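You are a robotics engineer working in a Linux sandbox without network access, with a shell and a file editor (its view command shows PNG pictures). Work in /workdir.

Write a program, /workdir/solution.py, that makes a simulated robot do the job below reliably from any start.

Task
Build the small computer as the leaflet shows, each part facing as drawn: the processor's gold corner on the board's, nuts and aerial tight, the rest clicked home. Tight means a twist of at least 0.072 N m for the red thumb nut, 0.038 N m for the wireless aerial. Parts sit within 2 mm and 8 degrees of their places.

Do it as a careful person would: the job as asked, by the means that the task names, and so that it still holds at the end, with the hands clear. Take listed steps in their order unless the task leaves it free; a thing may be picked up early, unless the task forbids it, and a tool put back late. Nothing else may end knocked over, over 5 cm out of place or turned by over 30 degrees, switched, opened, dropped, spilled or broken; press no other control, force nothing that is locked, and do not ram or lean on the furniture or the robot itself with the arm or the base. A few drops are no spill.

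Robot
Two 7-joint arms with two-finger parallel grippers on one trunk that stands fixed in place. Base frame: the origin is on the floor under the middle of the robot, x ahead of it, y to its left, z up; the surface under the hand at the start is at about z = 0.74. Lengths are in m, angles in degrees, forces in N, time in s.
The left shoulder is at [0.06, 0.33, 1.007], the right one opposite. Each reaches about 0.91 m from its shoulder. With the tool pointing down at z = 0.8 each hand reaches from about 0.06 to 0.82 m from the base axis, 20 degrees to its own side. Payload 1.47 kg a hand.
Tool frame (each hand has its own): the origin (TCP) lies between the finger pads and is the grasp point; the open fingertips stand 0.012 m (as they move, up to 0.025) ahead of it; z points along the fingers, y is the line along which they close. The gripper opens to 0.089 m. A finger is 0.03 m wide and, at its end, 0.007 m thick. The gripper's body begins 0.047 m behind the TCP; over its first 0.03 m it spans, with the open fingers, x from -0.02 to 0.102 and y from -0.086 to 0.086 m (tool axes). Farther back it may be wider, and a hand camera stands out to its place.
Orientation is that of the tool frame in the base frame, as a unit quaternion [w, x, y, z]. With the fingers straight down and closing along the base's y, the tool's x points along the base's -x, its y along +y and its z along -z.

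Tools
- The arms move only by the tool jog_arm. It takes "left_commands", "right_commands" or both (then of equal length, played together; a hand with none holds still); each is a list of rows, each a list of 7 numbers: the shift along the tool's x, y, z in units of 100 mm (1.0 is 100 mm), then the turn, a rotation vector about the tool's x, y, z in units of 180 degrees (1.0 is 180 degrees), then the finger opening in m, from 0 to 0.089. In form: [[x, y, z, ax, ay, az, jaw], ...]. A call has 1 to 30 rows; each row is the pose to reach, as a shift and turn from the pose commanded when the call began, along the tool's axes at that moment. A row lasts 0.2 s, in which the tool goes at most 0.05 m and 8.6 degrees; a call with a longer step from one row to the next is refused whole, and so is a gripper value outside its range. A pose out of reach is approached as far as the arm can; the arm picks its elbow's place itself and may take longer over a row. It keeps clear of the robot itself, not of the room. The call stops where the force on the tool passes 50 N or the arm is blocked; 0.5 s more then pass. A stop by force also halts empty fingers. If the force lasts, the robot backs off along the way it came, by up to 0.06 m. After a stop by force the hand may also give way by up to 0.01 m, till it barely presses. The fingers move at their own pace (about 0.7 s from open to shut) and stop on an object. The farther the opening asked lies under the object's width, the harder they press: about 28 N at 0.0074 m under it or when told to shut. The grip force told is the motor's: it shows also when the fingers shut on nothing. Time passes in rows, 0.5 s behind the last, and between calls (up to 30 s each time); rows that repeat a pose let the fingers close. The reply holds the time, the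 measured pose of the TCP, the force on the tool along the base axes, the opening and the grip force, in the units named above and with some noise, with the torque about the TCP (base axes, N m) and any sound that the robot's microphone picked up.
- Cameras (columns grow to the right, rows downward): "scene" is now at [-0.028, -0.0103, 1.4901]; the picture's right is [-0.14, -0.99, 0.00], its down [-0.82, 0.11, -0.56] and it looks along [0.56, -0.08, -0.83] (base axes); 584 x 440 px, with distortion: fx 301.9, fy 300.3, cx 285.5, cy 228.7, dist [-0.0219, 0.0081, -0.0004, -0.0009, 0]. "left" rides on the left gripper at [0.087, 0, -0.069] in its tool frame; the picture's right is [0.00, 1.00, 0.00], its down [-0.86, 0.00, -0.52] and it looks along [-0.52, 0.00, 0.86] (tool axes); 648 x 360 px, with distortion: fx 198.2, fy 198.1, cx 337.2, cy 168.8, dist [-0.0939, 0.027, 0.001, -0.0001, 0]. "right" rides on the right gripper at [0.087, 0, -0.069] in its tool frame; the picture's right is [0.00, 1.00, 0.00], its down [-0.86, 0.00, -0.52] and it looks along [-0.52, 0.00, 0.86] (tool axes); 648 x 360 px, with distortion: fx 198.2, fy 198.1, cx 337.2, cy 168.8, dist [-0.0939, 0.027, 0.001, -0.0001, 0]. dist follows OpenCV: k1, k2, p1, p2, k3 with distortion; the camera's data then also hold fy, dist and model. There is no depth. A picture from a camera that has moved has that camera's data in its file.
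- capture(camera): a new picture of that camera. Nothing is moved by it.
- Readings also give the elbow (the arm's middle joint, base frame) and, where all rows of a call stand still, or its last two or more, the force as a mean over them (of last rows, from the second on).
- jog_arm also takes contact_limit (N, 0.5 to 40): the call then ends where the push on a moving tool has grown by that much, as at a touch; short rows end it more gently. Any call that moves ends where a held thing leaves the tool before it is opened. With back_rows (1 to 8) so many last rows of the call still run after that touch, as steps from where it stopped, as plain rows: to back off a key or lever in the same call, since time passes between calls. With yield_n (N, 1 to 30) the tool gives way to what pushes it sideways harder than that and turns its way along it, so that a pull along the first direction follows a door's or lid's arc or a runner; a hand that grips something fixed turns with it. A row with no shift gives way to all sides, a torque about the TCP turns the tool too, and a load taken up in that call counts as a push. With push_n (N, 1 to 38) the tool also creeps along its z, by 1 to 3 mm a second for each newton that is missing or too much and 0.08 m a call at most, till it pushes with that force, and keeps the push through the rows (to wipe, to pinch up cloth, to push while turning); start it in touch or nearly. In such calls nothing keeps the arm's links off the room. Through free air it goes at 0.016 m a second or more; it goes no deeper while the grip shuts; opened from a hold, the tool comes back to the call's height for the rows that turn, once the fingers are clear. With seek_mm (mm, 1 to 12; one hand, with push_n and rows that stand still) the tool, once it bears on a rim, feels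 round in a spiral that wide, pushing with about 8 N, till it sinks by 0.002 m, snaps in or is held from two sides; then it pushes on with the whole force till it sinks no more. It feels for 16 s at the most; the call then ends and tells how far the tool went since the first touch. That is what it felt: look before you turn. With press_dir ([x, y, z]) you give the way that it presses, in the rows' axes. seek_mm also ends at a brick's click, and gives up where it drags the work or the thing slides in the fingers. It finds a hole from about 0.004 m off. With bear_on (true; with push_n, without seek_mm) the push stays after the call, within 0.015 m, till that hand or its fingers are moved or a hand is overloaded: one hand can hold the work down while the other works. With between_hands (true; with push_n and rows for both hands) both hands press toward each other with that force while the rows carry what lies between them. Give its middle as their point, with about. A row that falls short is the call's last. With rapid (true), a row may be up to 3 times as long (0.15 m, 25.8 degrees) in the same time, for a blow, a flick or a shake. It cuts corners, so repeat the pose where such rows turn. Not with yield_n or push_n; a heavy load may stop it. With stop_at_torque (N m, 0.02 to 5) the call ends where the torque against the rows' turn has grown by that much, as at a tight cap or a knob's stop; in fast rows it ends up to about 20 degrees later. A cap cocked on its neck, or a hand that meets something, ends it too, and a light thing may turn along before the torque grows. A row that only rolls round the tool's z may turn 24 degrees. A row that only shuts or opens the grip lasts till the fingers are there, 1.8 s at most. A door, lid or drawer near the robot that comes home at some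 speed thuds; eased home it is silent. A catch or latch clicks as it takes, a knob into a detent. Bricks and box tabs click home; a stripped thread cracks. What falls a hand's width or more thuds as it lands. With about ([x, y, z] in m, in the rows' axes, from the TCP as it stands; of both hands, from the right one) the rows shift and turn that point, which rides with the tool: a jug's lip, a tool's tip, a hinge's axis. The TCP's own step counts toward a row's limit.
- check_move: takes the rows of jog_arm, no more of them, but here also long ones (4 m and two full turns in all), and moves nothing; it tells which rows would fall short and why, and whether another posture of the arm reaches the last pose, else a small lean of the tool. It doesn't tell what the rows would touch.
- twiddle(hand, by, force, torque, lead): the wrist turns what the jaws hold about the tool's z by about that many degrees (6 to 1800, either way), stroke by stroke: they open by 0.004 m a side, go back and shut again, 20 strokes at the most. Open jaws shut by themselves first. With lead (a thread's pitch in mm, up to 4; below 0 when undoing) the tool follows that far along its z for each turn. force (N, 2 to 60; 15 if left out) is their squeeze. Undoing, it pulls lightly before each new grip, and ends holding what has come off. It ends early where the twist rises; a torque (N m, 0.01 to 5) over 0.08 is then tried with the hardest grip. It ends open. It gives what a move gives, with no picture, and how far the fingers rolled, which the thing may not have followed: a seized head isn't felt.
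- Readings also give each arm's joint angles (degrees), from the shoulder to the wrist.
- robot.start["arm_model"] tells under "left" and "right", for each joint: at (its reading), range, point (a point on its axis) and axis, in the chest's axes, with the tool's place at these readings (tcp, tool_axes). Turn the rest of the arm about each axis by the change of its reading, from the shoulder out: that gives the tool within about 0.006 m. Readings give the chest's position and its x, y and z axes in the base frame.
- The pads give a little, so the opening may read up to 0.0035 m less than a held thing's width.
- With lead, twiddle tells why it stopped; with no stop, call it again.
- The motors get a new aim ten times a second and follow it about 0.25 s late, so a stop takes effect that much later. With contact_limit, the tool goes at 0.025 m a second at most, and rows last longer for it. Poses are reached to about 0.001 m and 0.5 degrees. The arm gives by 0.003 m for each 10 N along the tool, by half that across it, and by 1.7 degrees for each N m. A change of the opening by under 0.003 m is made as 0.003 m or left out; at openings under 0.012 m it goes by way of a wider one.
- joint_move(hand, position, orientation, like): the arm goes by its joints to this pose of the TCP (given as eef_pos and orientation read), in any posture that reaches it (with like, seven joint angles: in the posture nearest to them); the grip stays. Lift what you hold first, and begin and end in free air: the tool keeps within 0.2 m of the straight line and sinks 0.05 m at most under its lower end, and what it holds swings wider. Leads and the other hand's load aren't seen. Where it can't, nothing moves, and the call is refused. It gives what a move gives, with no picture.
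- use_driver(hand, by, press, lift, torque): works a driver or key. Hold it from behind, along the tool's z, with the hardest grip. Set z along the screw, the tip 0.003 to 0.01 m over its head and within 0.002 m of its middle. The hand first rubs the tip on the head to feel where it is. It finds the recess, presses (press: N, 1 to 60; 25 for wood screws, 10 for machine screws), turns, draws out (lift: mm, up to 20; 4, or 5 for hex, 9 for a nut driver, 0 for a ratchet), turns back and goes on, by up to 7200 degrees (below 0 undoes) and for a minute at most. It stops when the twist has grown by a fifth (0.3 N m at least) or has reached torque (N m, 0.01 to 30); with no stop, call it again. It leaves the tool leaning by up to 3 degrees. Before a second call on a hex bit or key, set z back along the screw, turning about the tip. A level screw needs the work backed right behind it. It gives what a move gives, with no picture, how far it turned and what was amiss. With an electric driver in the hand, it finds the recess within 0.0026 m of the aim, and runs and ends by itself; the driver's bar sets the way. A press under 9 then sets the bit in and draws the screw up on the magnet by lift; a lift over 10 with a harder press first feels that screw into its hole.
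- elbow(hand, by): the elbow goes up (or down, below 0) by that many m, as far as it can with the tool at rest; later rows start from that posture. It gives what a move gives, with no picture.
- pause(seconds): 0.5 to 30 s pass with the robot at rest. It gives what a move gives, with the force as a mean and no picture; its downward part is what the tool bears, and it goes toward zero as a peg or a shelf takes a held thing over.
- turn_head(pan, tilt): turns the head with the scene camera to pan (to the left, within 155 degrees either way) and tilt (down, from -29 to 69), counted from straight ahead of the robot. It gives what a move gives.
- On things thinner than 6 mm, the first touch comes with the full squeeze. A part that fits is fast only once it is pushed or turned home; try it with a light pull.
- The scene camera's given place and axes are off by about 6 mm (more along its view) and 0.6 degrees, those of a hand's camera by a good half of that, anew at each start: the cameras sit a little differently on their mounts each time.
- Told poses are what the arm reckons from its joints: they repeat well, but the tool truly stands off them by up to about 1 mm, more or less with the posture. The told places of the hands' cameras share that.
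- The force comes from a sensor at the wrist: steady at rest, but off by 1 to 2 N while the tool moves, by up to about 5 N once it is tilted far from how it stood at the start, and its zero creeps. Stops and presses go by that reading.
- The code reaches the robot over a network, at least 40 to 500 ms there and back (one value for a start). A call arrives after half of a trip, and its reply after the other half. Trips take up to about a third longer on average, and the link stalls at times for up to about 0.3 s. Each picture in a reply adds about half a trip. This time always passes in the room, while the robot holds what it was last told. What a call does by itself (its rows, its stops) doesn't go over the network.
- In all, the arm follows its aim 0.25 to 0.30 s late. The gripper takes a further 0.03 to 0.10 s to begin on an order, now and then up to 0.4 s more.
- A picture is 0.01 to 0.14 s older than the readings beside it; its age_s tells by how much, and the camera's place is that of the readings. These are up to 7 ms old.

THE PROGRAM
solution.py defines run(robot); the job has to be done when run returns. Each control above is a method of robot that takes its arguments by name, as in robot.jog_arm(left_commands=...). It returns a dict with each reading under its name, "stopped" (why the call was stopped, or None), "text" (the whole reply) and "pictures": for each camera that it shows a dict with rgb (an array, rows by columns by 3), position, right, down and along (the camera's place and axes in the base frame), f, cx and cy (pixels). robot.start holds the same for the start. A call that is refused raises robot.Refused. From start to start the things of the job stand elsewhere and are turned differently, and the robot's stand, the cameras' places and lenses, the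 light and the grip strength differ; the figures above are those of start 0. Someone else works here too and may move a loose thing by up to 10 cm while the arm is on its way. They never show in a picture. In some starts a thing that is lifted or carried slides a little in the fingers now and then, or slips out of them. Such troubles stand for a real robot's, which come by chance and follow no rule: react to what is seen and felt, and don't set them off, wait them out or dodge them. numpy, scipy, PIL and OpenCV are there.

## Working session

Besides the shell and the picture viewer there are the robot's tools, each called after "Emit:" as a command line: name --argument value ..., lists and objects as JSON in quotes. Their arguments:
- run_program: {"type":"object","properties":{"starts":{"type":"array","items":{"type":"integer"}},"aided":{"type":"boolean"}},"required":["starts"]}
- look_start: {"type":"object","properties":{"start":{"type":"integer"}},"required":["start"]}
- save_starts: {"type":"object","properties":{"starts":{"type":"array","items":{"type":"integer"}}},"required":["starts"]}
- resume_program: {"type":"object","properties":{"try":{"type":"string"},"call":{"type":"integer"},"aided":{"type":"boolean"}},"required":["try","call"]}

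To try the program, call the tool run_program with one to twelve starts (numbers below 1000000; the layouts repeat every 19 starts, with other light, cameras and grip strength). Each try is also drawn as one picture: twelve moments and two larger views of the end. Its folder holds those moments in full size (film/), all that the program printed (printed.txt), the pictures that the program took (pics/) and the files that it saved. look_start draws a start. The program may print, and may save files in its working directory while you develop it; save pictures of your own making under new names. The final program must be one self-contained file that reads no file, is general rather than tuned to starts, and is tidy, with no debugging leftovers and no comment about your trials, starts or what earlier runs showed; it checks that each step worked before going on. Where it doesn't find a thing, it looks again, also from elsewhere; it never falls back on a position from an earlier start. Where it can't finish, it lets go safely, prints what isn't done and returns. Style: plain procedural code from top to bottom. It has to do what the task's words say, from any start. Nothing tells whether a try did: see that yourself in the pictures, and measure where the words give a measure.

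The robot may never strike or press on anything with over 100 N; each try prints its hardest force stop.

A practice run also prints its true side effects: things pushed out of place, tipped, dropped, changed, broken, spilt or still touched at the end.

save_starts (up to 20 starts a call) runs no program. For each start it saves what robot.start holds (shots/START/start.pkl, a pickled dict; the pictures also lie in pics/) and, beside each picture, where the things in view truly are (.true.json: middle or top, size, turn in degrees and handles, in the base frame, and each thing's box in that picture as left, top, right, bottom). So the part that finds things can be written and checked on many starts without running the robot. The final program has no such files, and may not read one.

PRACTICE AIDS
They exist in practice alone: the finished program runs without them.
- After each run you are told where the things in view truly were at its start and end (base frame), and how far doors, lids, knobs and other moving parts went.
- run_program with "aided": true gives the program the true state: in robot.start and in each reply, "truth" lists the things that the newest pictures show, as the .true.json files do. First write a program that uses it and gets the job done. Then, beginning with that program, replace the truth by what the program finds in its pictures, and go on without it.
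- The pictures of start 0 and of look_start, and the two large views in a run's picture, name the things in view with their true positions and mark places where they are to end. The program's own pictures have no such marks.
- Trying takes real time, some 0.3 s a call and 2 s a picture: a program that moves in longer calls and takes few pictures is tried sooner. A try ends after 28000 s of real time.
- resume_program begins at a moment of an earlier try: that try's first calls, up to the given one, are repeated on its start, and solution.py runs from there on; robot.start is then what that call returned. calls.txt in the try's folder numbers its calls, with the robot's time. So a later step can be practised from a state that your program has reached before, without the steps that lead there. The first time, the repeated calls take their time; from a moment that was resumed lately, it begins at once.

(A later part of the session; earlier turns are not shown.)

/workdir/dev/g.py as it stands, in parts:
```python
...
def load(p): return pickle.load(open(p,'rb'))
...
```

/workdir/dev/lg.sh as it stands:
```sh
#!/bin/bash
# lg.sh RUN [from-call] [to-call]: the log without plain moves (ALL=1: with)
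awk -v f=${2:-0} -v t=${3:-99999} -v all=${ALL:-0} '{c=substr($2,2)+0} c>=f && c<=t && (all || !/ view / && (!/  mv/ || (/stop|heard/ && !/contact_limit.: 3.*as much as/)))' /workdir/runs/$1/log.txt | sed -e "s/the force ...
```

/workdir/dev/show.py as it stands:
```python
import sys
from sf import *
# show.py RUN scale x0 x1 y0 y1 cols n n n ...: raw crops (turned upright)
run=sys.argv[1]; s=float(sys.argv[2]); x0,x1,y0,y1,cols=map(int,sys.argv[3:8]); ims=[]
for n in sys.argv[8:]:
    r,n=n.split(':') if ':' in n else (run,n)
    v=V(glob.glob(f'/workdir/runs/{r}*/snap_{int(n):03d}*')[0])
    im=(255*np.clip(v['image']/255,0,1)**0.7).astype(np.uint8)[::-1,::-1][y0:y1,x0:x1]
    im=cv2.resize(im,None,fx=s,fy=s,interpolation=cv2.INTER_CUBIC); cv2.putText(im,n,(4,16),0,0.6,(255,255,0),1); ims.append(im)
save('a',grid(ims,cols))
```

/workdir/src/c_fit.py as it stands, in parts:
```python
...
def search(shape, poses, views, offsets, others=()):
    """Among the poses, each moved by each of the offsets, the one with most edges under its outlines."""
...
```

```bash
cd /workdir && W=135 dev/lg.sh 024_start5 617 | grep -v " cand \| lowered\|pulled\| mv " | awk '/ fed /{k++; if(k>2) next} !/ fed /{k=0} {print}'
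```

```text
c617 group frame [-0.4 0.2 0.5 0.1 -0.0 -0.0] e0.79
c617 seated aerial [-0.1 0.3 0.1 -1.1 1.1 0.] e0.4 c0.95
c617 MARK step 17 drive
c617 plan drive right cost 12.3 7 17.0 [-179.9 -0.1 -0.0] [0. 0. 90.4] fits
c622 group holder [0.5 0.5 0.4 -0.0 -0.1 -0.1] e0.92
c624 closed drive 6.7 7 [-0.4 0.0 0.1 0. 0.2 -0.0] [0.2 -0.2 -0.3]
c630 load drive [2.5 -0.0 2.6 0.0 4.7 -0.0] e0.2 [5.1 -0.0 -2.0 0.2 12.0 -0.0] edges 0.2 6.7
c630 group frame [0.2 0.3 0.4 -0.0 -0.1 -0.0] e0.71
c633 fed [-1.7 -0.1 -20.0 -0.0 -0.0 0.1] [0.7 0.4 -2.9] [-0.0 -0.0 -0.0]
c637 load drive [0.5 0.4 0.0 -0.3 -0.3 0.3] e0.1 [2.2 -0.1 -7.0 0.2 12.2 -0.1] edges 0.2 6.7
c637 group frame [-0.1 -0.2 0.4 0.0 -0.1 0.1] e0.67
c640 fed [-2.3 -0.1 -20.0 0.1 -0.1 -0.2] [0.9 0.1 -3.] [-0.0 -0.0 -0.0]
c643 fed [-0.4 -0.0 -19.9 0.1 -0.1 -0.2] [0.7 0.1 -2.8] [-0.0 -0. -0.0]
c671 put down drive cost 2.3 [536.3 -62.1 836.0] [-150. -0. 0.]
c685 sighted drive 25 2.8 [534.7 -63.1 789.8] tilt 0
c685 plan drive left cost 5.0 7 17.0 [210.4 -0. 0.] [0. 0. 90.4] fits
c690 fit drive [-0.5 -0.0 -0.1 0.0 0.0 -0.1] e0.8 c0.78
c692 closed drive 6.7 7 [-0.6 -0.3 0.0 0.1 -0.0 -0.1] [0.1 -0.0 0.2]
c697 load drive [2.2 0.3 0.7 -0.0 4.5 0.0] e0.2 [-2.4 0.1 -7.2 0.1 11.6 0.0] edges 0.2 6.7
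c697 group frame [0.5 0.6 0.8 -0.1 -0.0 -0.1] e0.78
c700 fed [0.9 -0.8 -22.3 -0.1 3.3 0.0] [1.5 0.8 -4.8] [-0.0 0.2 0.0]
c704 load drive [1. -0.1 0.5 0.4 4.0 -0.1] e0.4 [-2.0 -0.2 -4.9 0.2 -10.7 -0.1] edges 0.4 6.7
c704 group frame [-0.1 -0.1 0.7 -0.0 -0.1 0.0] e0.76
c707 fed [-2.5 -0.5 -21.3 0.3 1.6 0.0] [-2.7 0.7 -4.8] [-0.1 -0.1 0.0]
c710 fed [-1.1 -0.2 -21.6 0.3 0.5 0.0] [-1.2 0.1 -4.4] [-0.0 -0.0 0.0]
c738 put down drive cost 2.0 [330.0 276.1 836.0] [90. 0. -0.]
c753 sighted drive 25 2.7 [330.1 291.4 774.9] tilt 90
c753 plan drive left cost 10.3 7 17.0 [92.2 0. -0.0] [-0. 37.4 24.9] handover
c758 fit drive [0.0 -0.6 0.0 -0. 0.0 0.1] e0.8 c0.80
c760 closed drive 7.0 7 [-0.0 -0.0 -0.1 -0.0 0.0 0.0] [-0.0 -0.3 0.3]
c763 LOST drive
c772 sighted drive 25 2.8 [331.1 266.5 781.9] tilt 99
c772 plan drive left cost 10.8 7 17.0 [93.2 -0.0 1.5] [0. 37.2 22.3] handover
c777 fit drive [-0.2 0.2 0.0 -0. 0.0 -0.0] e0.8 c0.85
c779 closed drive 6.7 7 [0.3 0.1 -0.0 0.0 0.2 0.1] [0.2 0. 0.4]
c785 load drive [-0.5 0.1 0.2 -0.0 -0.2 -0.1] e0.8 [0.4 0.1 5.4 0.0 -4.4 -0.1] edges 0.8 6.7
c787 meeting [0.6 1.0 -3.6 -0.0 0. 0.0] 0.6645532703143239
c789 closed drive 6.7 7 [0.0 0.5 -0.3 0.0 0.1 0.0] [-0.4 0.7 0.2]
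c797 load drive [0.1 -0.2 -2.2 -0.0 -0.3 -0.1] e0.7 [5.0 -0.2 7.2 -0.0 -6.9 -0.1] edges 0.5 6.7
c797 group frame [6.8 3.2 -0.1 0.0 -0.0 -4.1] e0.07
c798 put down drive cost 2.2 [540.0 -60.3 827.9] [-150. -0. 0.]
c813 group frame [4.4 5.4 0.3 -0. -0.1 -0.2] e0.10
c813 group frame [1.5 2.6 0.4 0.3 -0.0 -0.8] e0.84
c816 untwisted [-35.9, -36.4, 0.5, 133.8, 0.3, 82.4, -35.4]
c824 sighted drive 25 2.8 [540.0 -60.7 789.3] tilt 0
c824 plan drive right cost 0.6 7 17.0 [-150.0 -0. 0.] [-0. -0. 90.4] fits
c830 fit drive [0.1 -0.0 -0.0 -0.0 -0.0 -0.1] e0.8 c0.96
c832 closed drive 6.7 7 [0.1 -0.2 -0.5 0.1 0.1 0.1] [0.3 0.0 -0.1]
c837 load drive [2.0 -0.0 -0.6 -0.1 3.2 -0.0] e0.2 [6.1 0.1 -7.2 0.1 11.9 0.0] edges 0.2 6.7
c837 group frame [-0.3 -0.3 -0.0 0.0 -0.1 -0.] e0.88
c841 fed [-0.2 0.1 -18.5 0.2 -0.1 0.2] [-0.9 -0.9 -7.8] [0.1 -0.3 0.0]
c845 load drive [1.7 0.1 0.5 -0.3 3.0 0.1] e0.2 [3.2 -0.0 -7.4 0.0 11.5 -0.0] edges 0.1 6.7
c845 group frame [-0.0 -0.2 0.2 0.1 -0.1 -0.0] e0.87
c847 fed [-2.2 0.3 -16.2 0.1 0.2 0.1] [0.1 0.1 -0.4] [0.0 -0. 0.0]
c850 home False True [9.1 -0.5 -6.8 -0.5 1.6 -0.1] [13.0 -0.4 -29.9]
c856 group frame [0.2 0.1 0.1 0.0 -0.1 0.] e0.86
c856 seated drive [-0.8 -0.1 0.0 1.4 1.1 -0.0] e0.6 c0.96
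c859 touched [0.3 0.0 -18.6 0.0 0.2 -0.0] [0.3 0.5 -0.2] [0.0 0.0 0.]
c862 pressed False [1.3 5.0 -17.5 0.0 0.3 0.0] [-7.6 0.1 -37.5]
c875 sighted drive 25 2.0 [300. 173.2 814.1] tilt 21
c875 sighted drive 50 2.0 [300. 173.2 814.1] tilt 21
c875 sighted drive 100 2.0 [300. 173.2 814.1] tilt 21
c883 sighted drive 130 2.0 [299.8 173.2 813.8] tilt 20
c883 sighted drive 250 1.3 [307.4 175.6 807.0] tilt 15
c883 sighted drive 250 2.0 [299.8 173.2 813.8] tilt 20
c892 sighted drive 25 2.0 [299.8 173.0 814.2] tilt 21
c892 sighted drive 50 2.0 [299.8 173.0 814.2] tilt 21
c892 sighted drive 100 2.0 [299.8 173.0 814.2] tilt 21
c900 sighted drive 25 2.0 [300. 173.0 814.1] tilt 21
c900 sighted drive 50 2.0 [300. 173.0 814.1] tilt 21
c900 sighted drive 100 2.0 [300. 173.0 814.1] tilt 21
c909 sighted drive 25 2.0 [300. 173.0 814.1] tilt 21
c909 sighted drive 50 2.0 [300. 173.0 814.1] tilt 21
c909 sighted drive 100 2.0 [300. 173.0 814.1] tilt 21
c926 sighted drive 650 1.5 [299.8 173.0 816.2] tilt 20
c926 sighted drive 650 0.2 [306.9 171.0 769.4] tilt 13
c926 sighted drive 650 1.0 [481.3 267.0 761.7] tilt 88
c935 sighted drive 25 2.0 [299.9 173.1 814.3] tilt 21
c935 sighted drive 50 2.0 [299.9 173.1 814.3] tilt 21
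c935 sighted drive 100 2.0 [299.9 173.1 814.3] tilt 21
c935 plan drive left cost 3.2 7 17.0 [83.8 -20.5 2.2] [0. 0. 90.4] fits
c940 fit drive [-1.9 0.1 -0.0 0. 0.0 -2.9] e0.4 c0.86
c942 closed drive 7.0 7 [-0.4 -0.2 -0.0 0.1 0.0 0.0] [0.5 -1.8 -1.3]
c947 load drive [0.1 0.2 0.3 -0.0 0.0 0.0] e0.2 [0.8 0.2 -5.9 0.1 12.6 0.0] edges 0.2 6.7
c947 group frame [1.6 0.2 0.5 -0.1 -0.1 -0.1] e0.76
c949 fed [-0.3 -0.0 -1.0 0.0 0.0 -0.0] [0.1 -0.0 -0.7] [-0.0 -0.0 -0.0]
c950 home True True [0.3 -0.2 0.2 -0.0 -0.0 -0.0] [-1.9 4.4 -10.8]
c954 group frame [-0.1 -0.1 0.4 -0.0 -0.0 0.0] e0.80
c954 seated drive [0.8 0.1 0.1 -0.9 -0.3 0.3] e0.8 c0.82
```

View /workdir/runs/024_start5/film.png

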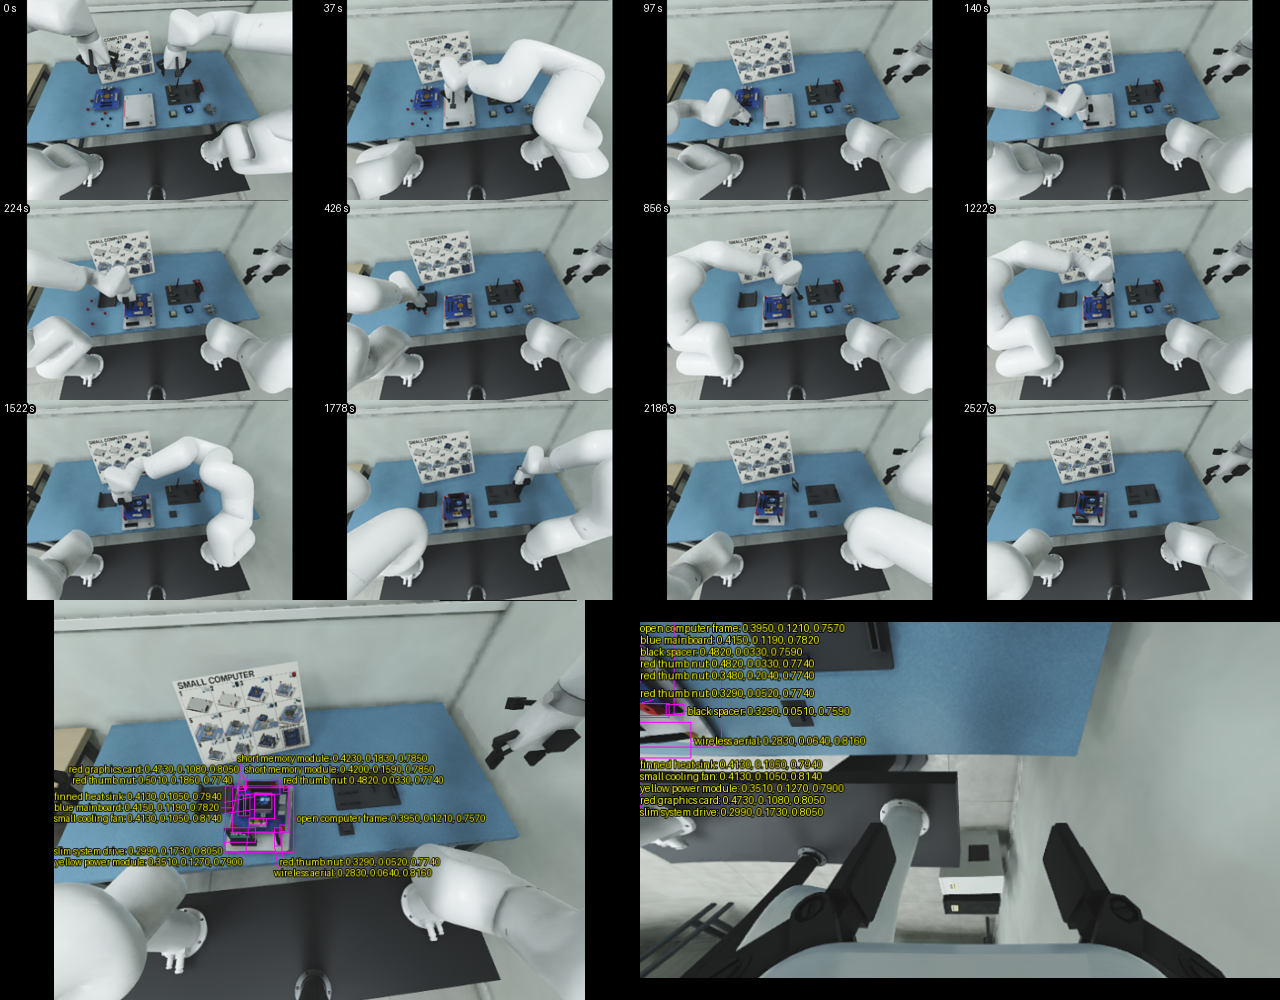

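```bash
cd /workdir/dev && cat > fm.py <<'EOF'
import sys,glob,pickle,numpy as np
# fm.py RUN...: true jumps of the frame between snaps
for r in sys.argv[1:]:
    last=None; out=[]
    for f in sorted(glob.glob('/workdir/runs/%s/snap_*'%r)):
        d=pickle.load(open(f,'rb'))
        for t in d['truth'] or []:
            if 'frame' in t['name']:
                c=np.r_[1000*np.array(t['centre'][:2]),t['yaw']]
                if last is not None and np.linalg.norm((c-last+180)%360-180)>3: out.append('%s %s'%(f.split('snap_')[1][:7],((c-last+180)%360-180).round().astype(int).tolist()))
                last=c
    print(r,'; '.join(out))
EOF
python3 fm.py 024_start{1,4,5,7}; cd ..; ALL=1 W=150 dev/lg.sh 024_start5 779 797 | grep -v "cand"
```

```text
024_start1 
024_start4 
024_start5 044_nut [-5, 4, 0]; 045_nut [0, 3, 1]; 097_dri [29, 47, -8]
024_start7 
c779 mv l [333.4 245.3 823.1] err [-0.1 -0.6 0.0 0.5 -0.0 -0.] F [0.2 0. 0.4] w 6.7 
c779 closed drive 6.7 7 [0.3 0.1 -0.0 0.0 0.2 0.1] [0.2 0. 0.4]
c780 mv l [333.4 245.3 853.1] err [-0.3 -0.2 0.0 0.1 -0.0 -0.0] F [0.2 -0.1 1.] w 6.7 
c781 mv l [333.5 245.4 925.4] err [-0.3 -0.0 -0.1 0.1 -0.0 -0.0] F [0.1 -0.5 0.6] w 6.7 
c782 mv l [519.7 66.9 925.4] err [-1.3 0.1 0.0 -0.2 -0.1 0.3] F [1.1 -0.4 1.1] w 6.7 
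c783 mv l [550. 37.8 925.4] err [0.8 0.3 -0.0 -0.1 -0.0 0.0] F [1.7 -0.1 0.9] w 6.7 
c784 mv l [550. 37.8 862.1] err [0.4 -0.2 0.1 -0.1 -0.0 0.0] F [1.4 -0.1 0.9] w 6.7 {contact_limit: 8} 
c785 view 107 left
c785 load drive [-0.5 0.1 0.2 -0.0 -0.2 -0.1] e0.8 [0.4 0.1 5.4 0.0 -4.4 -0.1] edges 0.8 6.7
c786 mv r [549.8 -80.2 914.3] err [-0.1 -0.8 -0.0 -0.1 -0.1 -0.0] F [-0.1 -0.8 -0.2] w 21.8 
c787 view 108 right
c787 meeting [0.6 1.0 -3.6 -0.0 0. 0.0] 0.6645532703143239
c788 mv r [550.5 -34.1 876.] err [-0.0 -0.5 0.3 -0.0 -0.1 -0.0] F [-0.0 -0.7 -0.3] w 21.8 {contact_limit: 5} 
c789 mv r [550.7 -34. 875.9] err [0.4 0.1 -0.3 -0.0 -0.0 -0.0] F [-0.4 0.7 0.2] w 6.7 
c789 closed drive 6.7 7 [0.0 0.5 -0.3 0.0 0.1 0.0] [-0.4 0.7 0.2]
c790 mv l [549.9 37.9 862.1] err [0.4 0.1 0.3 -0.1 -0.0 0.0] F [1.1 -0.1 0.9] w 14.7 
c791 mv l [549.9 91.1 907.6] err [0.7 0.7 -0.2 -0.1 -0.0 0.0] F [1.0 -0. 0.9] w 14.7 
c792 mv l [300. 500. 1060.] err [1.1 -1.3 -0.1 0.1 -0.2 0.3] F [0.3 0.3 0.4] w 89.0 
c793 mv r [550.7 -34. 943.9] err [-0.1 -0.3 -0.6 -0.0 0.1 0.0] F [0.3 -0.8 0.4] w 6.7 
c794 mv r [306. 93.5 943.9] err [1.4 0.8 0.6 -0.1 -0.3 0.0] F [0.1 0.3 0.5] w 6.7 
c795 mv r [266.1 114.3 943.9] err [0.3 0.2 -0.1 -0.0 0.1 -0.1] F [0.0 0.9 0.5] w 6.7 
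c796 mv r [266.1 114.3 880.] err [-0.0 0.4 -0.0 -0.0 0.1 0.0] F [0.1 0.7 0.4] w 6.7 {contact_limit: 8} 
c797 view 109 right
c797 load drive [0.1 -0.2 -2.2 -0.0 -0.3 -0.1] e0.7 [5.0 -0.2 7.2 -0.0 -6.9 -0.1] edges 0.5 6.7
c797 group frame [6.8 3.2 -0.1 0.0 -0.0 -4.1] e0.07
```

```bash
cd /workdir; ALL=1 W=140 dev/lg.sh 024_start5 728 747 | grep -v "cand\|lowered"; cd dev; python3 show.py 024_start5 1 0 648 0 360 2 96 97 98 99
```

```text
c728 mv l [265.1 114.5 869.5] err [0.1 -0.3 0.0 0.2 -0.0 0.1] F [-1.8 -0.2 -4.3] w 6.7 {push_n: 4} 
c728 fed [-3.3 1.1 -21.2 0.2 -0.0 0.1] [-1.8 -0.2 -4.3] [-0.0 -0.1 0.0]
c729 mv l [268. 112.7 872.5] err [-0.8 0.8 2.3 -0.0 -0.4 0.2] F [-1.4 1.3 1.5] w 7.0 
c730 mv l [268. 112.7 844.6] err [-4.6 0.8 -24.8 0.0 -0.4 0.3] F [-1.6 -0.4 0.7] w 7.0 {contact_limit: 3} {stopped: in row 3 (left hand): co
c731 mv l [268.3 113.6 870.1] err [0.1 0.7 0.6 0.3 -0.3 0.0] F [-3.5 0.5 -2.5] w 7.0 {push_n: 4} 
c731 fed [-2.4 -0.9 -21.5 0.3 -0.3 0.0] [-3.5 0.5 -2.5] [-0.0 -0.3 0.0]
c732 mv l [264.8 115.8 873.1] err [0.9 -0.0 2.0 0.7 0.2 -0.0] F [0.6 -1.8 0.6] w 6.7 
c733 mv l [264.8 115.8 845.1] err [-2.7 0.5 -24.2 0.5 0.2 -0.0] F [0.2 -1.8 -0.3] w 7.0 {contact_limit: 3} {stopped: in row 4 (left hand): c
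c734 mv l [265. 115. 869.4] err [-0.1 0.0 0.0 0.3 0.4 -0.0] F [-0.2 -0.4 -4.5] w 6.7 {push_n: 4} 
c734 fed [-4.1 1.5 -21.1 0.3 0.4 -0.0] [-0.2 -0.4 -4.5] [-0.0 0.0 -0.]
c735 mv l [268. 115.9 872.4] err [0.2 1.1 1.0 0.1 0.4 0.0] F [2.0 1.2 -0.2] w 6.7 
c736 mv l [268. 115.9 845.1] err [-3.9 1.2 -24. 0.3 0.7 0.0] F [0.9 -0.0 -0.2] w 7.0 {contact_limit: 3} {stopped: in row 4 (left hand): cont
c737 mv l [268.1 116.2 869.3] err [0.3 0.6 -0.0 0.2 0.5 0.1] F [1.4 0.7 -2.5] w 7.0 {push_n: 4} 
c737 fed [-4.7 -0.8 -20.9 0.2 0.5 0.1] [1.4 0.7 -2.5] [-0.1 0.1 0.0]
c738 put down drive cost 2.0 [330.0 276.1 836.0] [90. 0. -0.]
c739 mv l [268.1 116.2 886.] err [-0.4 0.7 1.3 0.3 0.1 0.0] F [0.4 -0.3 0.8] w 7.0 
c740 mv l [330.1 276.1 886.] err [-0.7 0.6 1.2 -0. -0.1 -0.] F [0. -0.5 0.8] w 7.0 
c741 mv l [330.1 276.1 848.] err [-0.6 0.1 -13.2 -0.0 -0.0 0.] F [-0.1 0.2 0.9] w 7.0 {contact_limit: 8} {stopped: in row 4 (left hand): con
c742 mv l [330.1 276.1 832.] err [-0.5 -0.3 -28.7 -0.1 0. -0.] F [-0.6 0. -0.3] w 7.0 {contact_limit: 2.5} {stopped: in row 3 (left hand): c
c743 mv l [330.2 276.1 860.7] err [-0.4 -0.2 -0.0 -0.1 0. -0.] F [-0.2 -0.4 0.6] w 14.7 
c744 mv l [330.2 276.1 905.7] err [-0.7 -0.2 -0.3 0. 0. 0.] F [0.1 -0.1 0.7] w 14.7 
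c745 mv l [300. 500. 1060.] err [-0.7 -0.7 0.3 0.1 0.1 -0.2] F [0.4 0.1 0.4] w 89.0 
c746 mv l [330.2 270.6 885.] err [0.0 -0.4 0.2 0.1 -0.0 0.2] F [0.0 0.4 0.6] w 89.0 
c747 view 97 left
```

View /workdir/pics/a.png

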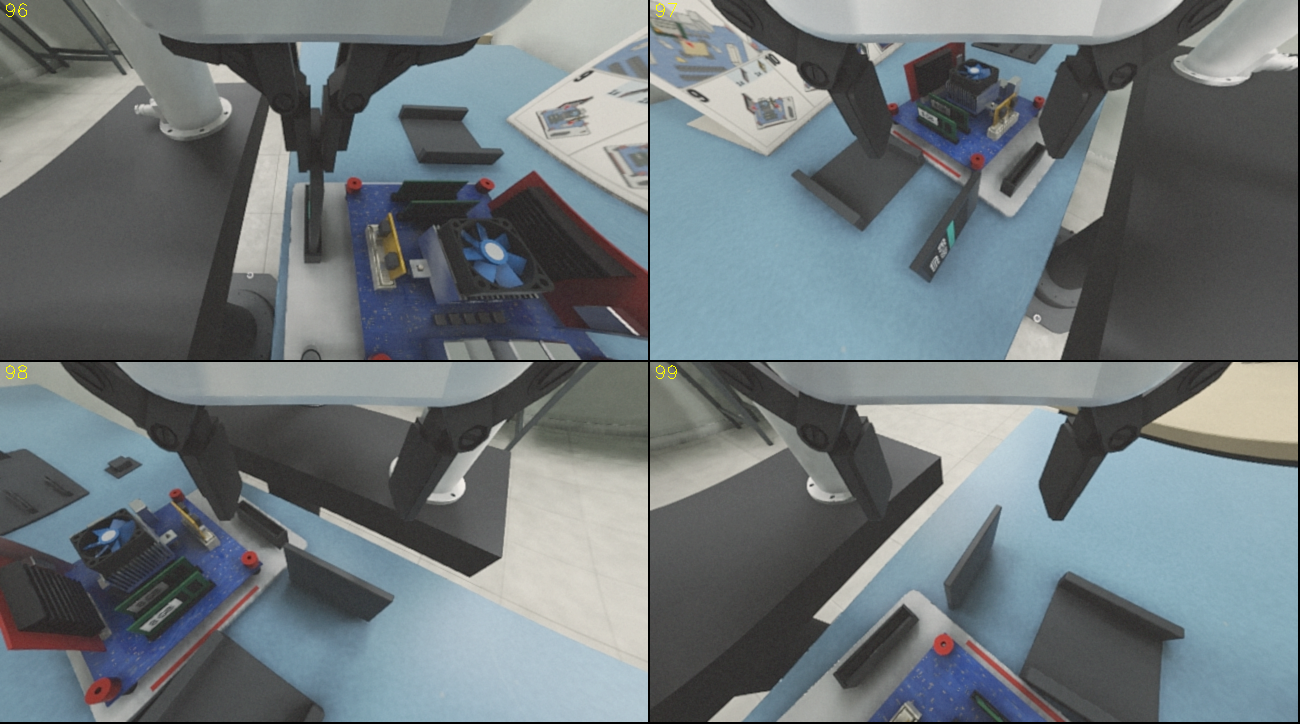

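```bash
cd /workdir; F='cand \| lowered\|pulled\| mv '; W=135 dev/lg.sh 024_start1 379 463 | grep -v "$F" | uniq -f1 | awk '!(/sighted/ && ($5==50||$5==100))'; echo; W=135 dev/lg.sh 024_start4 44 115 | grep -v "$F"; W=135 dev/lg.sh 024_start4 209 250 | grep -v "$F"; W=135 dev/lg.sh 024_start7 233 261 | grep -v "$F"; grep -h meeting runs/024*/log.txt | cut -c8-70
```

```text
c379 group frame [-0.3 0.1 -0.1 0.4 -0.0 0.0] e0.88
c379 seated memory 1 [0.2 1.9 -0.0 0.6 0.3 -0.5] e0.7 c0.19
c379 MARK step 13 memory
c379 plan memory 2 right cost 5.6 3.8 13.8 [-269.8 -0.0 -0.] [0. -0. 39.7] fits
c385 group holder [0.0 0.1 0.7 -0.0 -0.0 0.0] e0.85
c387 closed memory 2 4.0 3.8 [0.6 0.0 0.1 -0.1 0.0 -0.0] [-0.6 -0.5 -0.4]
c389 LOST memory 2
c399 sighted memory 2 25 1.4 [408.8 -134.3 762.3] tilt 3
c410 sighted memory 2 130 1.0 [409.3 -134.5 766.5] tilt 173
c410 sighted memory 2 250 0.7 [429.1 58.3 766.2] tilt 54
c410 sighted memory 2 250 0.9 [409.0 -151.3 758.6] tilt 6
c429 sighted memory 2 650 1.0 [406.7 -131.3 776.9] tilt 4
c429 sighted memory 2 650 0.6 [446.7 61.8 779.8] tilt 74
c429 sighted memory 2 650 0.0 [411.7 -148.5 757.2] tilt 168
c429 plan memory 2 right cost 6.0 3.8 13.8 [-269.6 0.0 2.8] [0. -0. 39.7] fits
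c430 check right hand would fall short: row 8, 9, 10 (row 8: joint 7 at its end (1 is at the shoulder); short by 0.0 m and 13.0 degrees
c430 plan memory 2 left cost 6.9 3.8 13.8 [90.3 0.0 2.8] [0. -0. 39.7] fits
c435 fit memory 2 [0.2 0.5 0. -0. -0. -2.3] e0.4 c0.64
c437 closed memory 2 4.5 3.8 [0.1 0.7 0.4 -0.0 0.0 0.1] [0.5 2.0 0.4]
c442 load memory 2 [0.0 0.1 -0.1 0.0 0.0 0.1] e0.4 [-5.7 0.1 -5.9 -0.0 -3.7 0.1] edges 0.4 4.0
c442 group frame [0.1 -0.7 0. 0.4 -0.0 -0.1] e0.78
c445 fed [0.8 0.7 -6.1 -0.1 0.3 0.0] [-0.3 0.1 -2.8] [0.0 0.1 -0.0]
c449 load memory 2 [0.0 0.1 -0.2 -0. 0. 0.1] e0.4 [-5.7 0.0 -2.0 -0.0 -11.8 0.1] edges 0.4 4.0
c449 group frame [0.0 0.0 -0.1 0.4 -0.0 -0.0] e0.78
c452 fed [1.1 1.0 -6.1 -0.1 0.3 0.0] [-0.1 0.6 -2.7] [0.1 0.1 -0.0]
c454 fed [-1.4 0.2 -2.5 0.0 -0.1 0.0] [-0.2 0.5 0.2] [0.0 0.0 -0.0]
c457 home True True [-1.2 0.1 -0.5 -0.2 0.0 -0.1] [-11.9 -9.2 -37.2]
c463 group frame [-0.0 0.1 -0.2 0.3 -0.1 0.0] e0.85
c463 seated memory 2 [0.0 -0.7 -0.0 1.4 -0.1 0.0] e0.5 c0.36
c463 MARK step 14 graphics card
c463 plan graphics card right cost 17.0 65.7 75.7 [-99.6 -0.5 -2.9] [20.1 -3. 36.9] handover

c44 calibrated left [3.8 2.4 0.4 0.3 -0.1 -0.2] [452.1 4.2 751.9 -0.0 0.0 -5.5] 0.9 [86.4 -0.9 -69.1]
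c44 fit board [-0. -1.9 0.2 -0.0 0.0 0.0] e0.8 c0.77
c44 fit holder [0.5 -3.8 0.2 0.0 0.0 0.0] e0.9 c0.75
c44 spot processor [([370.0, -156.0], 0.75), ([373.0, -141.0], 0.47), ([355.0, -156.0], 0.45), ([385.0, -156.0], 0.42), ([373.0, -171.0
c44 fit processor [1.5 1.8 -0.0 0. 0. 1.0] e0.4 c0.87
c44 spot graphics card [([349.0, -283.0], 0.76), ([370.0, -284.0], 0.6), ([334.0, -280.0], 0.54), ([385.0, -284.0], 0.51), ([319.0, -27
c44 fit graphics card [-0.5 0.2 -1.3 -0.4 -0.4 2.9] e0.7 c0.67
c44 spot fan [([385.0, -429.0], 0.83), ([370.0, -429.0], 0.44), ([385.0, -414.0], 0.44), ([400.0, -426.0], 0.42), ([385.0, -444.0], 0.4
c44 fit fan [-1.2 0.4 -0.0 0. 0. -2.8] e0.9 c0.77
c44 spot heat sink [([499.0, -459.0], 0.66), ([484.0, -456.0], 0.54), ([508.0, -447.0], 0.54), ([823.0, -75.0], 0.51), ([697.0, 42.0], 
c44 fit heat sink [-0.2 1.5 -0.0 -0.0 -0. 4.5] e0.8 c0.82
c44 spot nut [([397.0, 264.0], 0.88), ([343.0, 153.0], 0.88), ([592.0, 150.0], 0.88), ([379.0, 168.0], 0.86), ([343.0, 138.0], 0.53), (
c44 fit nut 1 [-1.1 -1.4 -0.0 -0. -0. 0.] e0.7 c0.98
c44 fit nut 2 [-1.1 -1.6 -0.0 0. 0. 0.] e0.7 c0.97
c44 fit nut 3 [-1.7 0.1 -0.0 0. -0. -0.] e0.8 c0.96
c44 fit nut 4 [0.2 -0.1 -0.0 0. -0. 0.] e0.7 c0.96
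c44 spot spacer [([475.0, 393.0], 0.89), ([427.0, 417.0], 0.88), ([361.0, 480.0], 0.88), ([643.0, 228.0], 0.8), ([553.0, 192.0], 0.7), 
c44 fit spacer 1 [0.7 -0.7 -0.0 0. 0. 0.] e0.8 c0.68
c44 fit spacer 2 [-0.2 2.0 -0.0 0. 0. 0.] e0.7 c0.68
c44 fit spacer 3 [1.1 4.5 0. 0. -0. 0.] e0.5 c0.55
c44 fit spacer 4 [-0.1 0.6 -0. -0. -0. 0.] e0.7 c0.94
c44 MARK step 0 spacer
c44 plan spacer 1 left cost 1.9 13 23.0 [270. 0. 0.] [0. 0. 27.1] fits
c46 untwisted [-35.7, -36.4, 0.1, 133.8, 0.3, 82.5, -35.6]
c50 fit spacer 1 [0.6 0.4 -0.0 -0. 0. 0.] e0.9 c0.99
c52 closed spacer 1 12.0 13 [-0.5 1.3 -0.3 0.0 0.0 -0.] [0.1 0.3 -0.1]
c56 LOST spacer 1
c69 sighted spacer 1 25 3.6 [405.6 185.6 745.8] tilt 90
c69 plan spacer 1 left cost 22.5 13 23.0 [275.8 -0. 0.] [-1.5 19.0 16.0] set down
c73 untwisted [-36.1, -36.2, 0.6, 133.7, 0.2, 82.6, -35.5]
c77 fit spacer 1 [0.2 0.3 -0.0 0. -0. -0.1] e0.8 c0.95
c79 closed spacer 1 12.0 13 [-0.5 -0.0 0.3 0.0 0.0 -0.0] [0.0 0.4 0.]
c81 put down spacer 1 cost 8.3 [562.4 433.0 764.3] [120. -60.6 -35.]
c98 sighted spacer 1 25 3.5 [568.3 422.5 746.7] tilt 1
c98 plan spacer 1 left cost 0.5 13 23.0 [199.5 -0. 0.] [0. -0. 27.1] fits
c102 fit spacer 1 [-0.2 -0.1 -0.0 -0. 0. -0.] e0.9 c0.98
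c104 closed spacer 1 12.7 13 [0.1 0.2 0.6 0.1 0.2 -0.2] [0.3 0.0 -0.3]
c110 load spacer 1 [-0.4 0.0 0.8 -0. -0.5 -0.] e0.9 [-3.1 0.0 3.2 -0. 3.8 0.] edges 0.8 12.7
c110 group frame [0.2 0.3 -0.1 0.0 0.0 -0.0] e0.98
c112 fed [0.0 -0.4 -0.0 -0.1 0.0 0.2] [-0.1 -0.1 -0.1] [-0.0 0.0 0.]
c112 home False True [0.0 -0.4 -0.0 -0.1 0.0 0.2] [-0.1 -0.1 -0.1]
c115 group frame [-0.3 0.0 -0.2 0.0 0.0 0.0] e0.98
c115 seated spacer 1 [0.1 -0.3 -0.3 0.3 0.0 0.] e0.8 c0.95
c115 MARK step 1 spacer
c115 plan spacer 2 left cost 2.8 13 23.0 [195. 0. 0.] [0. 0. 27.1] fits
c214 fit nut 2 [6.1 5.3 -0.0 0. 0. 0.] e0.0 c0.01
c228 sighted nut 2 25 0.2 [357.7 189.9 845.4] tilt 81
c228 sighted nut 2 50 -0.0 [378.8 164.9 748.9] tilt 107
c228 sighted nut 2 100 3.1 [348.4 239.3 746.7] tilt 1
c242 sighted nut 2 25 3.2 [348.5 239.5 746.5] tilt 1
c242 plan nut 2 left cost 1.8 16 26.0 [164.2 0. 0.] [0. 0. 27.6] fits
c248 fit nut 2 [0.3 -0.1 -0.0 -0. 0. 0.] e0.9 c0.94
c250 closed nut 2 14.9 16 [-0.0 -0.1 -0.1 0.1 0.2 -0.0] [0.6 -0.0 -0.1]
c239 fit processor [-0.0 0.4 0.2 0.0 -0. 0.0] e0.8 c0.66
c241 closed processor 37.4 37.6 [0.2 -0.5 0.0 0. -0.1 -0.0] [-0.2 0.7 -0.6]
c247 load processor [-0.6 0.1 0.5 0.0 -0.9 -0.0] e0.8 [-6.5 -0.0 2.1 0.0 9.4 0.0] edges 0.8 37.400000000000006
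c247 group frame [0.2 -0.0 0.4 0.0 0.0 0.1] e0.77
c249 home False True [-0.3 0.1 -4.6 -0.0 0.0 0.2] [0.0 -0.1 -0.7]
c252 group frame [-0.0 -0.0 0.5 -0.2 0.1 0.0] e0.81
c252 seated processor [0.0 0.0 0.0 -0.3 -1.2 -0.2] e0.6 c0.61
c261 sighted processor 25 3.1 [489.0 0.8 774.0] tilt 1
c261 MARK step 10 heat sink
c261 plan heat sink right cost 15.7 54 64.0 [-181.4 -1.0 -24.9] [-5.9 -0. 28.4] set down
c480 meeting [ 0.69  2.04  0.64  0.32  0.08 -0.05] 0.5950246947
c498 meeting [-1.7   0.31 -4.09  0.11  0.    0.38] 0.6161232070
c539 meeting [-0.15 -0.08  1.03  0.02 -0.06  0.22] 0.7822105962
c787 meeting [ 0.68  1.06 -3.69 -0.03  0.    0.03] 0.6645532703
c408 meeting [-1.18  0.23  0.87  0.06 -0.35 -0.17] 0.8139091119
```

```bash
cd /workdir; python3 - <<'EOF'
import re,pickle
s=open('runs/024_start4/texts.txt').read()
for c in list(range(446,468))+list(range(586,600)):
    m=re.search(r'^c%d (\w+) (.*?)(?=^c\d+ |\Z)'%c,s,re.S|re.M)
    j=re.search(r'right_joint angles: (\[.*?\])',m.group(2)); p=re.search(r'right_eef_pos: (\[.*?\])',m.group(2))
    if j: print(c,m.group(1),p.group(1),j.group(1))
    elif m.group(1)=='check_move': print(c,m.group(2)[:300])
d=pickle.load(open('shots/0/start.pkl','rb')); print(d['arm_model']['right'])
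EOF
ALL=1 W=140 dev/lg.sh 024_start4 448 466 | grep " mv"
```

```text
446 jog_arm [0.4511, -0.4216, 0.8762] [-107.1, 39.0, 99.7, 135.6, -45.0, 61.6, 21.2]
447 jog_arm [0.3003, -0.5002, 1.0609] [-140.7, 61.4, 137.9, 130.0, -36.8, 101.1, 7.9]
448 joint_move [0.3002, -0.5, 1.0602] [-35.8, -36.4, 0.5, 133.8, 0.2, 82.5, -35.5]
449 jog_arm [0.4473, -0.4216, 0.8532] [-5.4, -3.4, -7.9, 141.4, -0.6, 42.0, -134.5]
451 jog_arm [0.447, -0.4211, 0.8531] [-8.2, -3.4, -5.0, 141.4, -0.5, 42.1, -44.4]
453 jog_arm [0.4467, -0.4208, 0.8765] [-8.2, -6.3, -5.0, 140.0, -0.8, 46.4, -44.3]
454 jog_arm [0.4471, -0.4222, 0.8771] [-13.1, -6.2, -0.3, 139.7, 0.0, 46.5, 44.8]
455 jog_arm [0.4474, -0.4217, 0.8525] [-13.0, -3.2, -0.3, 141.2, 0.0, 42.1, 44.9]
457 jog_arm [0.4471, -0.4219, 0.8528] [-15.5, -3.3, 2.2, 141.3, 0.2, 42.0, 134.9]
459 jog_arm [0.4141, -0.4388, 0.8529] [-17.4, -8.5, 0.3, 147.0, 0.2, 41.4, 134.9]
461 jog_arm [0.414, -0.439, 0.8528] [-10.3, -8.3, -6.9, 146.6, -1.3, 41.8, 46.1]
463 jog_arm [0.4146, -0.439, 0.8527] [-3.1, -8.7, -14.1, 146.9, -3.4, 41.4, -42.3]
465 jog_arm [0.4141, -0.4391, 0.853] [4.8, -9.1, -22.2, 146.9, -4.8, 41.6, -131.1]
467 right hand would fall short: row 7, 8, 9 (row 7: joint 7 at its end (1 is at the shoulder); short by 0.001 m and 52.0 degrees; another posture of the arm reaches the last pose)

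586 jog_arm [0.4127, -0.4159, 0.832] [-10.1, -6.8, -3.7, 149.4, -0.6, 37.4, 16.6]
587 jog_arm [0.4129, -0.4161, 0.7938] [-10.0, -0.3, -3.8, 150.7, 0.1, 29.7, 16.0]
588 jog_arm [0.4132, -0.416, 0.7828] [-9.9, 1.8, -3.7, 150.9, 0.5, 27.4, 15.8]
589 jog_arm [0.4131, -0.4159, 0.7828] [-9.9, 1.8, -3.7, 150.9, 0.5, 27.5, 15.8]
590 jog_arm [0.4126, -0.4158, 0.828] [-10.0, -6.1, -3.8, 149.6, -0.5, 36.6, 16.5]
591 jog_arm [0.4205, -0.4196, 0.8533] [-18.7, -8.4, 4.8, 146.8, 1.0, 41.3, 134.2]
593 jog_arm [0.4203, -0.4198, 0.8935] [-10.1, -13.3, -3.9, 143.9, -1.0, 49.2, 46.1]
595 jog_arm [0.4196, -0.4192, 0.8526] [-1.3, -8.4, -12.6, 146.5, -3.0, 42.0, -42.8]
597 jog_arm [0.4196, -0.4193, 0.8929] [7.5, -14.3, -21.2, 144.0, -6.7, 49.3, -129.5]
599 right hand would fall short: row 7, 8, 9, 10, 11, 12 (row 7: joint 2, 7 at its end (1 is at the shoulder); short by 0.002 m and 52.0 degrees; another posture of the arm reaches the last pose)

{'at': [84.39, -25.25, -49.64, 116.18, -19.24, 81.26, -139.35], 'range': [[-175.0, 175.0], [-116.0, 118.0], [-175.0, 175.0], [-3.0, 181.0], [-175.0, 175.0], [-95.0, 178.0], [-175.0, 175.0]], 'point': [[0.06, -0.33, 0.0], [0.06, -0.33, 0.0], [0.0478, -0.4544, 0.265], [0.0906, -0.4277, 0.2795], [0.3726, -0.2194, 0.3001], [0.3726, -0.2194, 0.3001], [0.4304, -0.1699, 0.2032]], 'axis': [[0.0, 0.0, 1.0], [-0.9952, 0.0978, 0.0], [-0.0417, -0.4245, 0.9045], [-0.5771, 0.7492, 0.325], [0.7504, 0.6435, -0.1511], [-0.6511, 0.759, -0.0007], [0.0011, 0.0, -1.0]], 'slides': [False, False, False, False, False, False, False], 'tcp': [0.4305, -0.17, 0.0534], 'tool_axes': [[-1.0, 0.0005, -0.0011], [0.0005, 1.0, 0.0], [0.0011, 0.0, -1.0]]}
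c449 mv r [447.6 -421.7 853.] err [0.2 -0.1 -0.2 -0. 0. -0.0] F [1.1 -0.8 0.] w 88.8 
c451 mv r [447.6 -421.7 853.] err [-0.1 -0.8 -0.1 0.0 -0.1 0.1] F [-0.8 -1.1 -0.1] w 88.8 
c453 mv r [447.4 -421.6 876.8] err [-0.2 -1.0 0.3 0.0 -0.0 -0.0] F [-0.9 -1.0 -0.1] w 88.8 
c454 mv r [447.6 -421.7 876.8] err [0.1 0.6 -0.2 -0.0 -0.1 -0.1] F [-1.0 0.7 -0.3] w 88.8 
c455 mv r [447.6 -421.7 853.] err [-0.1 0.1 0.5 -0.0 -0.1 -0.1] F [-1.1 1.0 -0.1] w 88.8 {contact_limit: 8} 
c457 mv r [447.6 -421.7 853.] err [0.4 0.1 0.2 -0.1 -0.0 0.1] F [0.7 1.0 -0.2] w 88.8 
c459 mv r [414.3 -439.3 853.] err [-0.0 0.5 0.1 0.0 -0.2 0.0] F [0.6 0.9 -0.1] w 88.8 
c461 mv r [414.3 -439.3 853.] err [-0.4 0.1 0.2 -0.0 -0.2 0.0] F [-1.1 0.9 -0.1] w 88.8 
c463 mv r [414.3 -439.3 853.] err [0.4 -0.1 0.3 -0.2 0.0 -0.0] F [-0.6 -1.0 -0.5] w 88.8 
c465 mv r [414.3 -439.3 853.] err [0.2 -0.0 0. -0.3 0.0 0.2] F [1.1 -0.6 -0.1] w 88.8 
```

```bash
cd /workdir; cat > dev/jt.py <<'EOF'
import re,sys
s=open('/workdir/runs/%s/texts.txt'%sys.argv[1]).read(); h=sys.argv[2]
for c in eval(sys.argv[3]):
    m=re.search(r'^c%d (\w+) (.*?)(?=^c\d+ |\Z)'%c,s,re.S|re.M)
    j=re.search(h+r'_joint angles: (\[.*?\])',m.group(2)); p=re.search(h+r'_eef_pos: (\[.*?\])',m.group(2)); e=re.search(h+r'_elbow: (\[.*?\])',m.group(2))
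    if j: print(c,m.group(1),p.group(1),j.group(1),e.group(1))
EOF
python3 dev/jt.py 024_start4 right '[385,389,392,394,398,401,410,425,442,444,445,446]'; ALL=1 W=140 dev/lg.sh 024_start4 442 447 | grep " mv"
```

```text
385 jog_arm [0.4313, 0.0229, 0.8291] [4.9, 23.9, 41.1, 117.1, -21.7, 46.3, -25.1] [0.211, -0.282, 1.2591]
394 jog_arm [0.462, -0.1849, 0.8223] [-46.9, 14.5, 66.5, 136.1, -21.0, 39.8, 125.4] [0.1588, -0.366, 1.2851]
398 jog_arm [0.4625, -0.1855, 0.8161] [-45.1, 16.0, 64.7, 135.9, -23.7, 39.7, 127.5] [0.166, -0.3691, 1.283]
401 jog_arm [0.4254, -0.0312, 0.8298] [-27.9, 34.1, 71.5, 123.9, -41.8, 52.5, 75.1] [0.241, -0.369, 1.24]
410 jog_arm [0.4292, -0.0318, 0.8177] [-24.1, 44.8, 67.4, 112.9, -32.8, 63.7, 65.5] [0.2809, -0.376, 1.2011]
425 jog_arm [0.4285, -0.0311, 0.8189] [-22.0, 45.8, 65.5, 109.5, -29.2, 67.2, 63.4] [0.287, -0.3699, 1.1961]
442 jog_arm [0.4248, -0.0302, 0.8219] [-21.1, 46.1, 64.5, 107.8, -25.8, 69.1, 61.2] [0.2891, -0.3669, 1.1942]
444 jog_arm [0.4236, -0.03, 0.8769] [-23.5, 41.3, 68.8, 105.3, -20.7, 75.3, 59.8] [0.27, -0.3682, 1.2138]
445 jog_arm [0.4507, -0.4217, 0.8759] [-107.1, 39.2, 99.7, 135.6, -44.9, 61.6, 21.1] [0.0571, -0.5161, 1.2398]
446 jog_arm [0.4511, -0.4216, 0.8762] [-107.1, 39.0, 99.7, 135.6, -45.0, 61.6, 21.2] [0.0569, -0.5149, 1.24]
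c442 mv r [425. -29.2 821.6] err [-0.1 1.0 -0.2 0.0 0.0 0.6] F [-0.7 1.8 -4.6] w 4.1 {push_n: 4} 
c444 mv r [425. -29.2 878.2] err [-0.6 0.9 1.6 0.1 -0.4 0.4] F [-1.0 -0.7 0.8] w 4.1 
c445 mv r [453.4 -419.9 878.2] err [-2.7 1.8 2.2 0.2 -0.3 0.2] F [-1.7 -0.4 0.1] w 0.0 {stopped: in row 18 (right hand): the held thing left
c446 mv r [451. -421.8 875.9] err [0.1 -0.1 -0.2 -0.1 -0.3 0.0] F [-1.4 -0.9 -0.1] w 0.0 
c447 mv r [300. -500. 1060.] err [0.3 0.2 -0.9 0.1 0. 0.1] F [-1. -0.5 -0.3] w 88.8 
```

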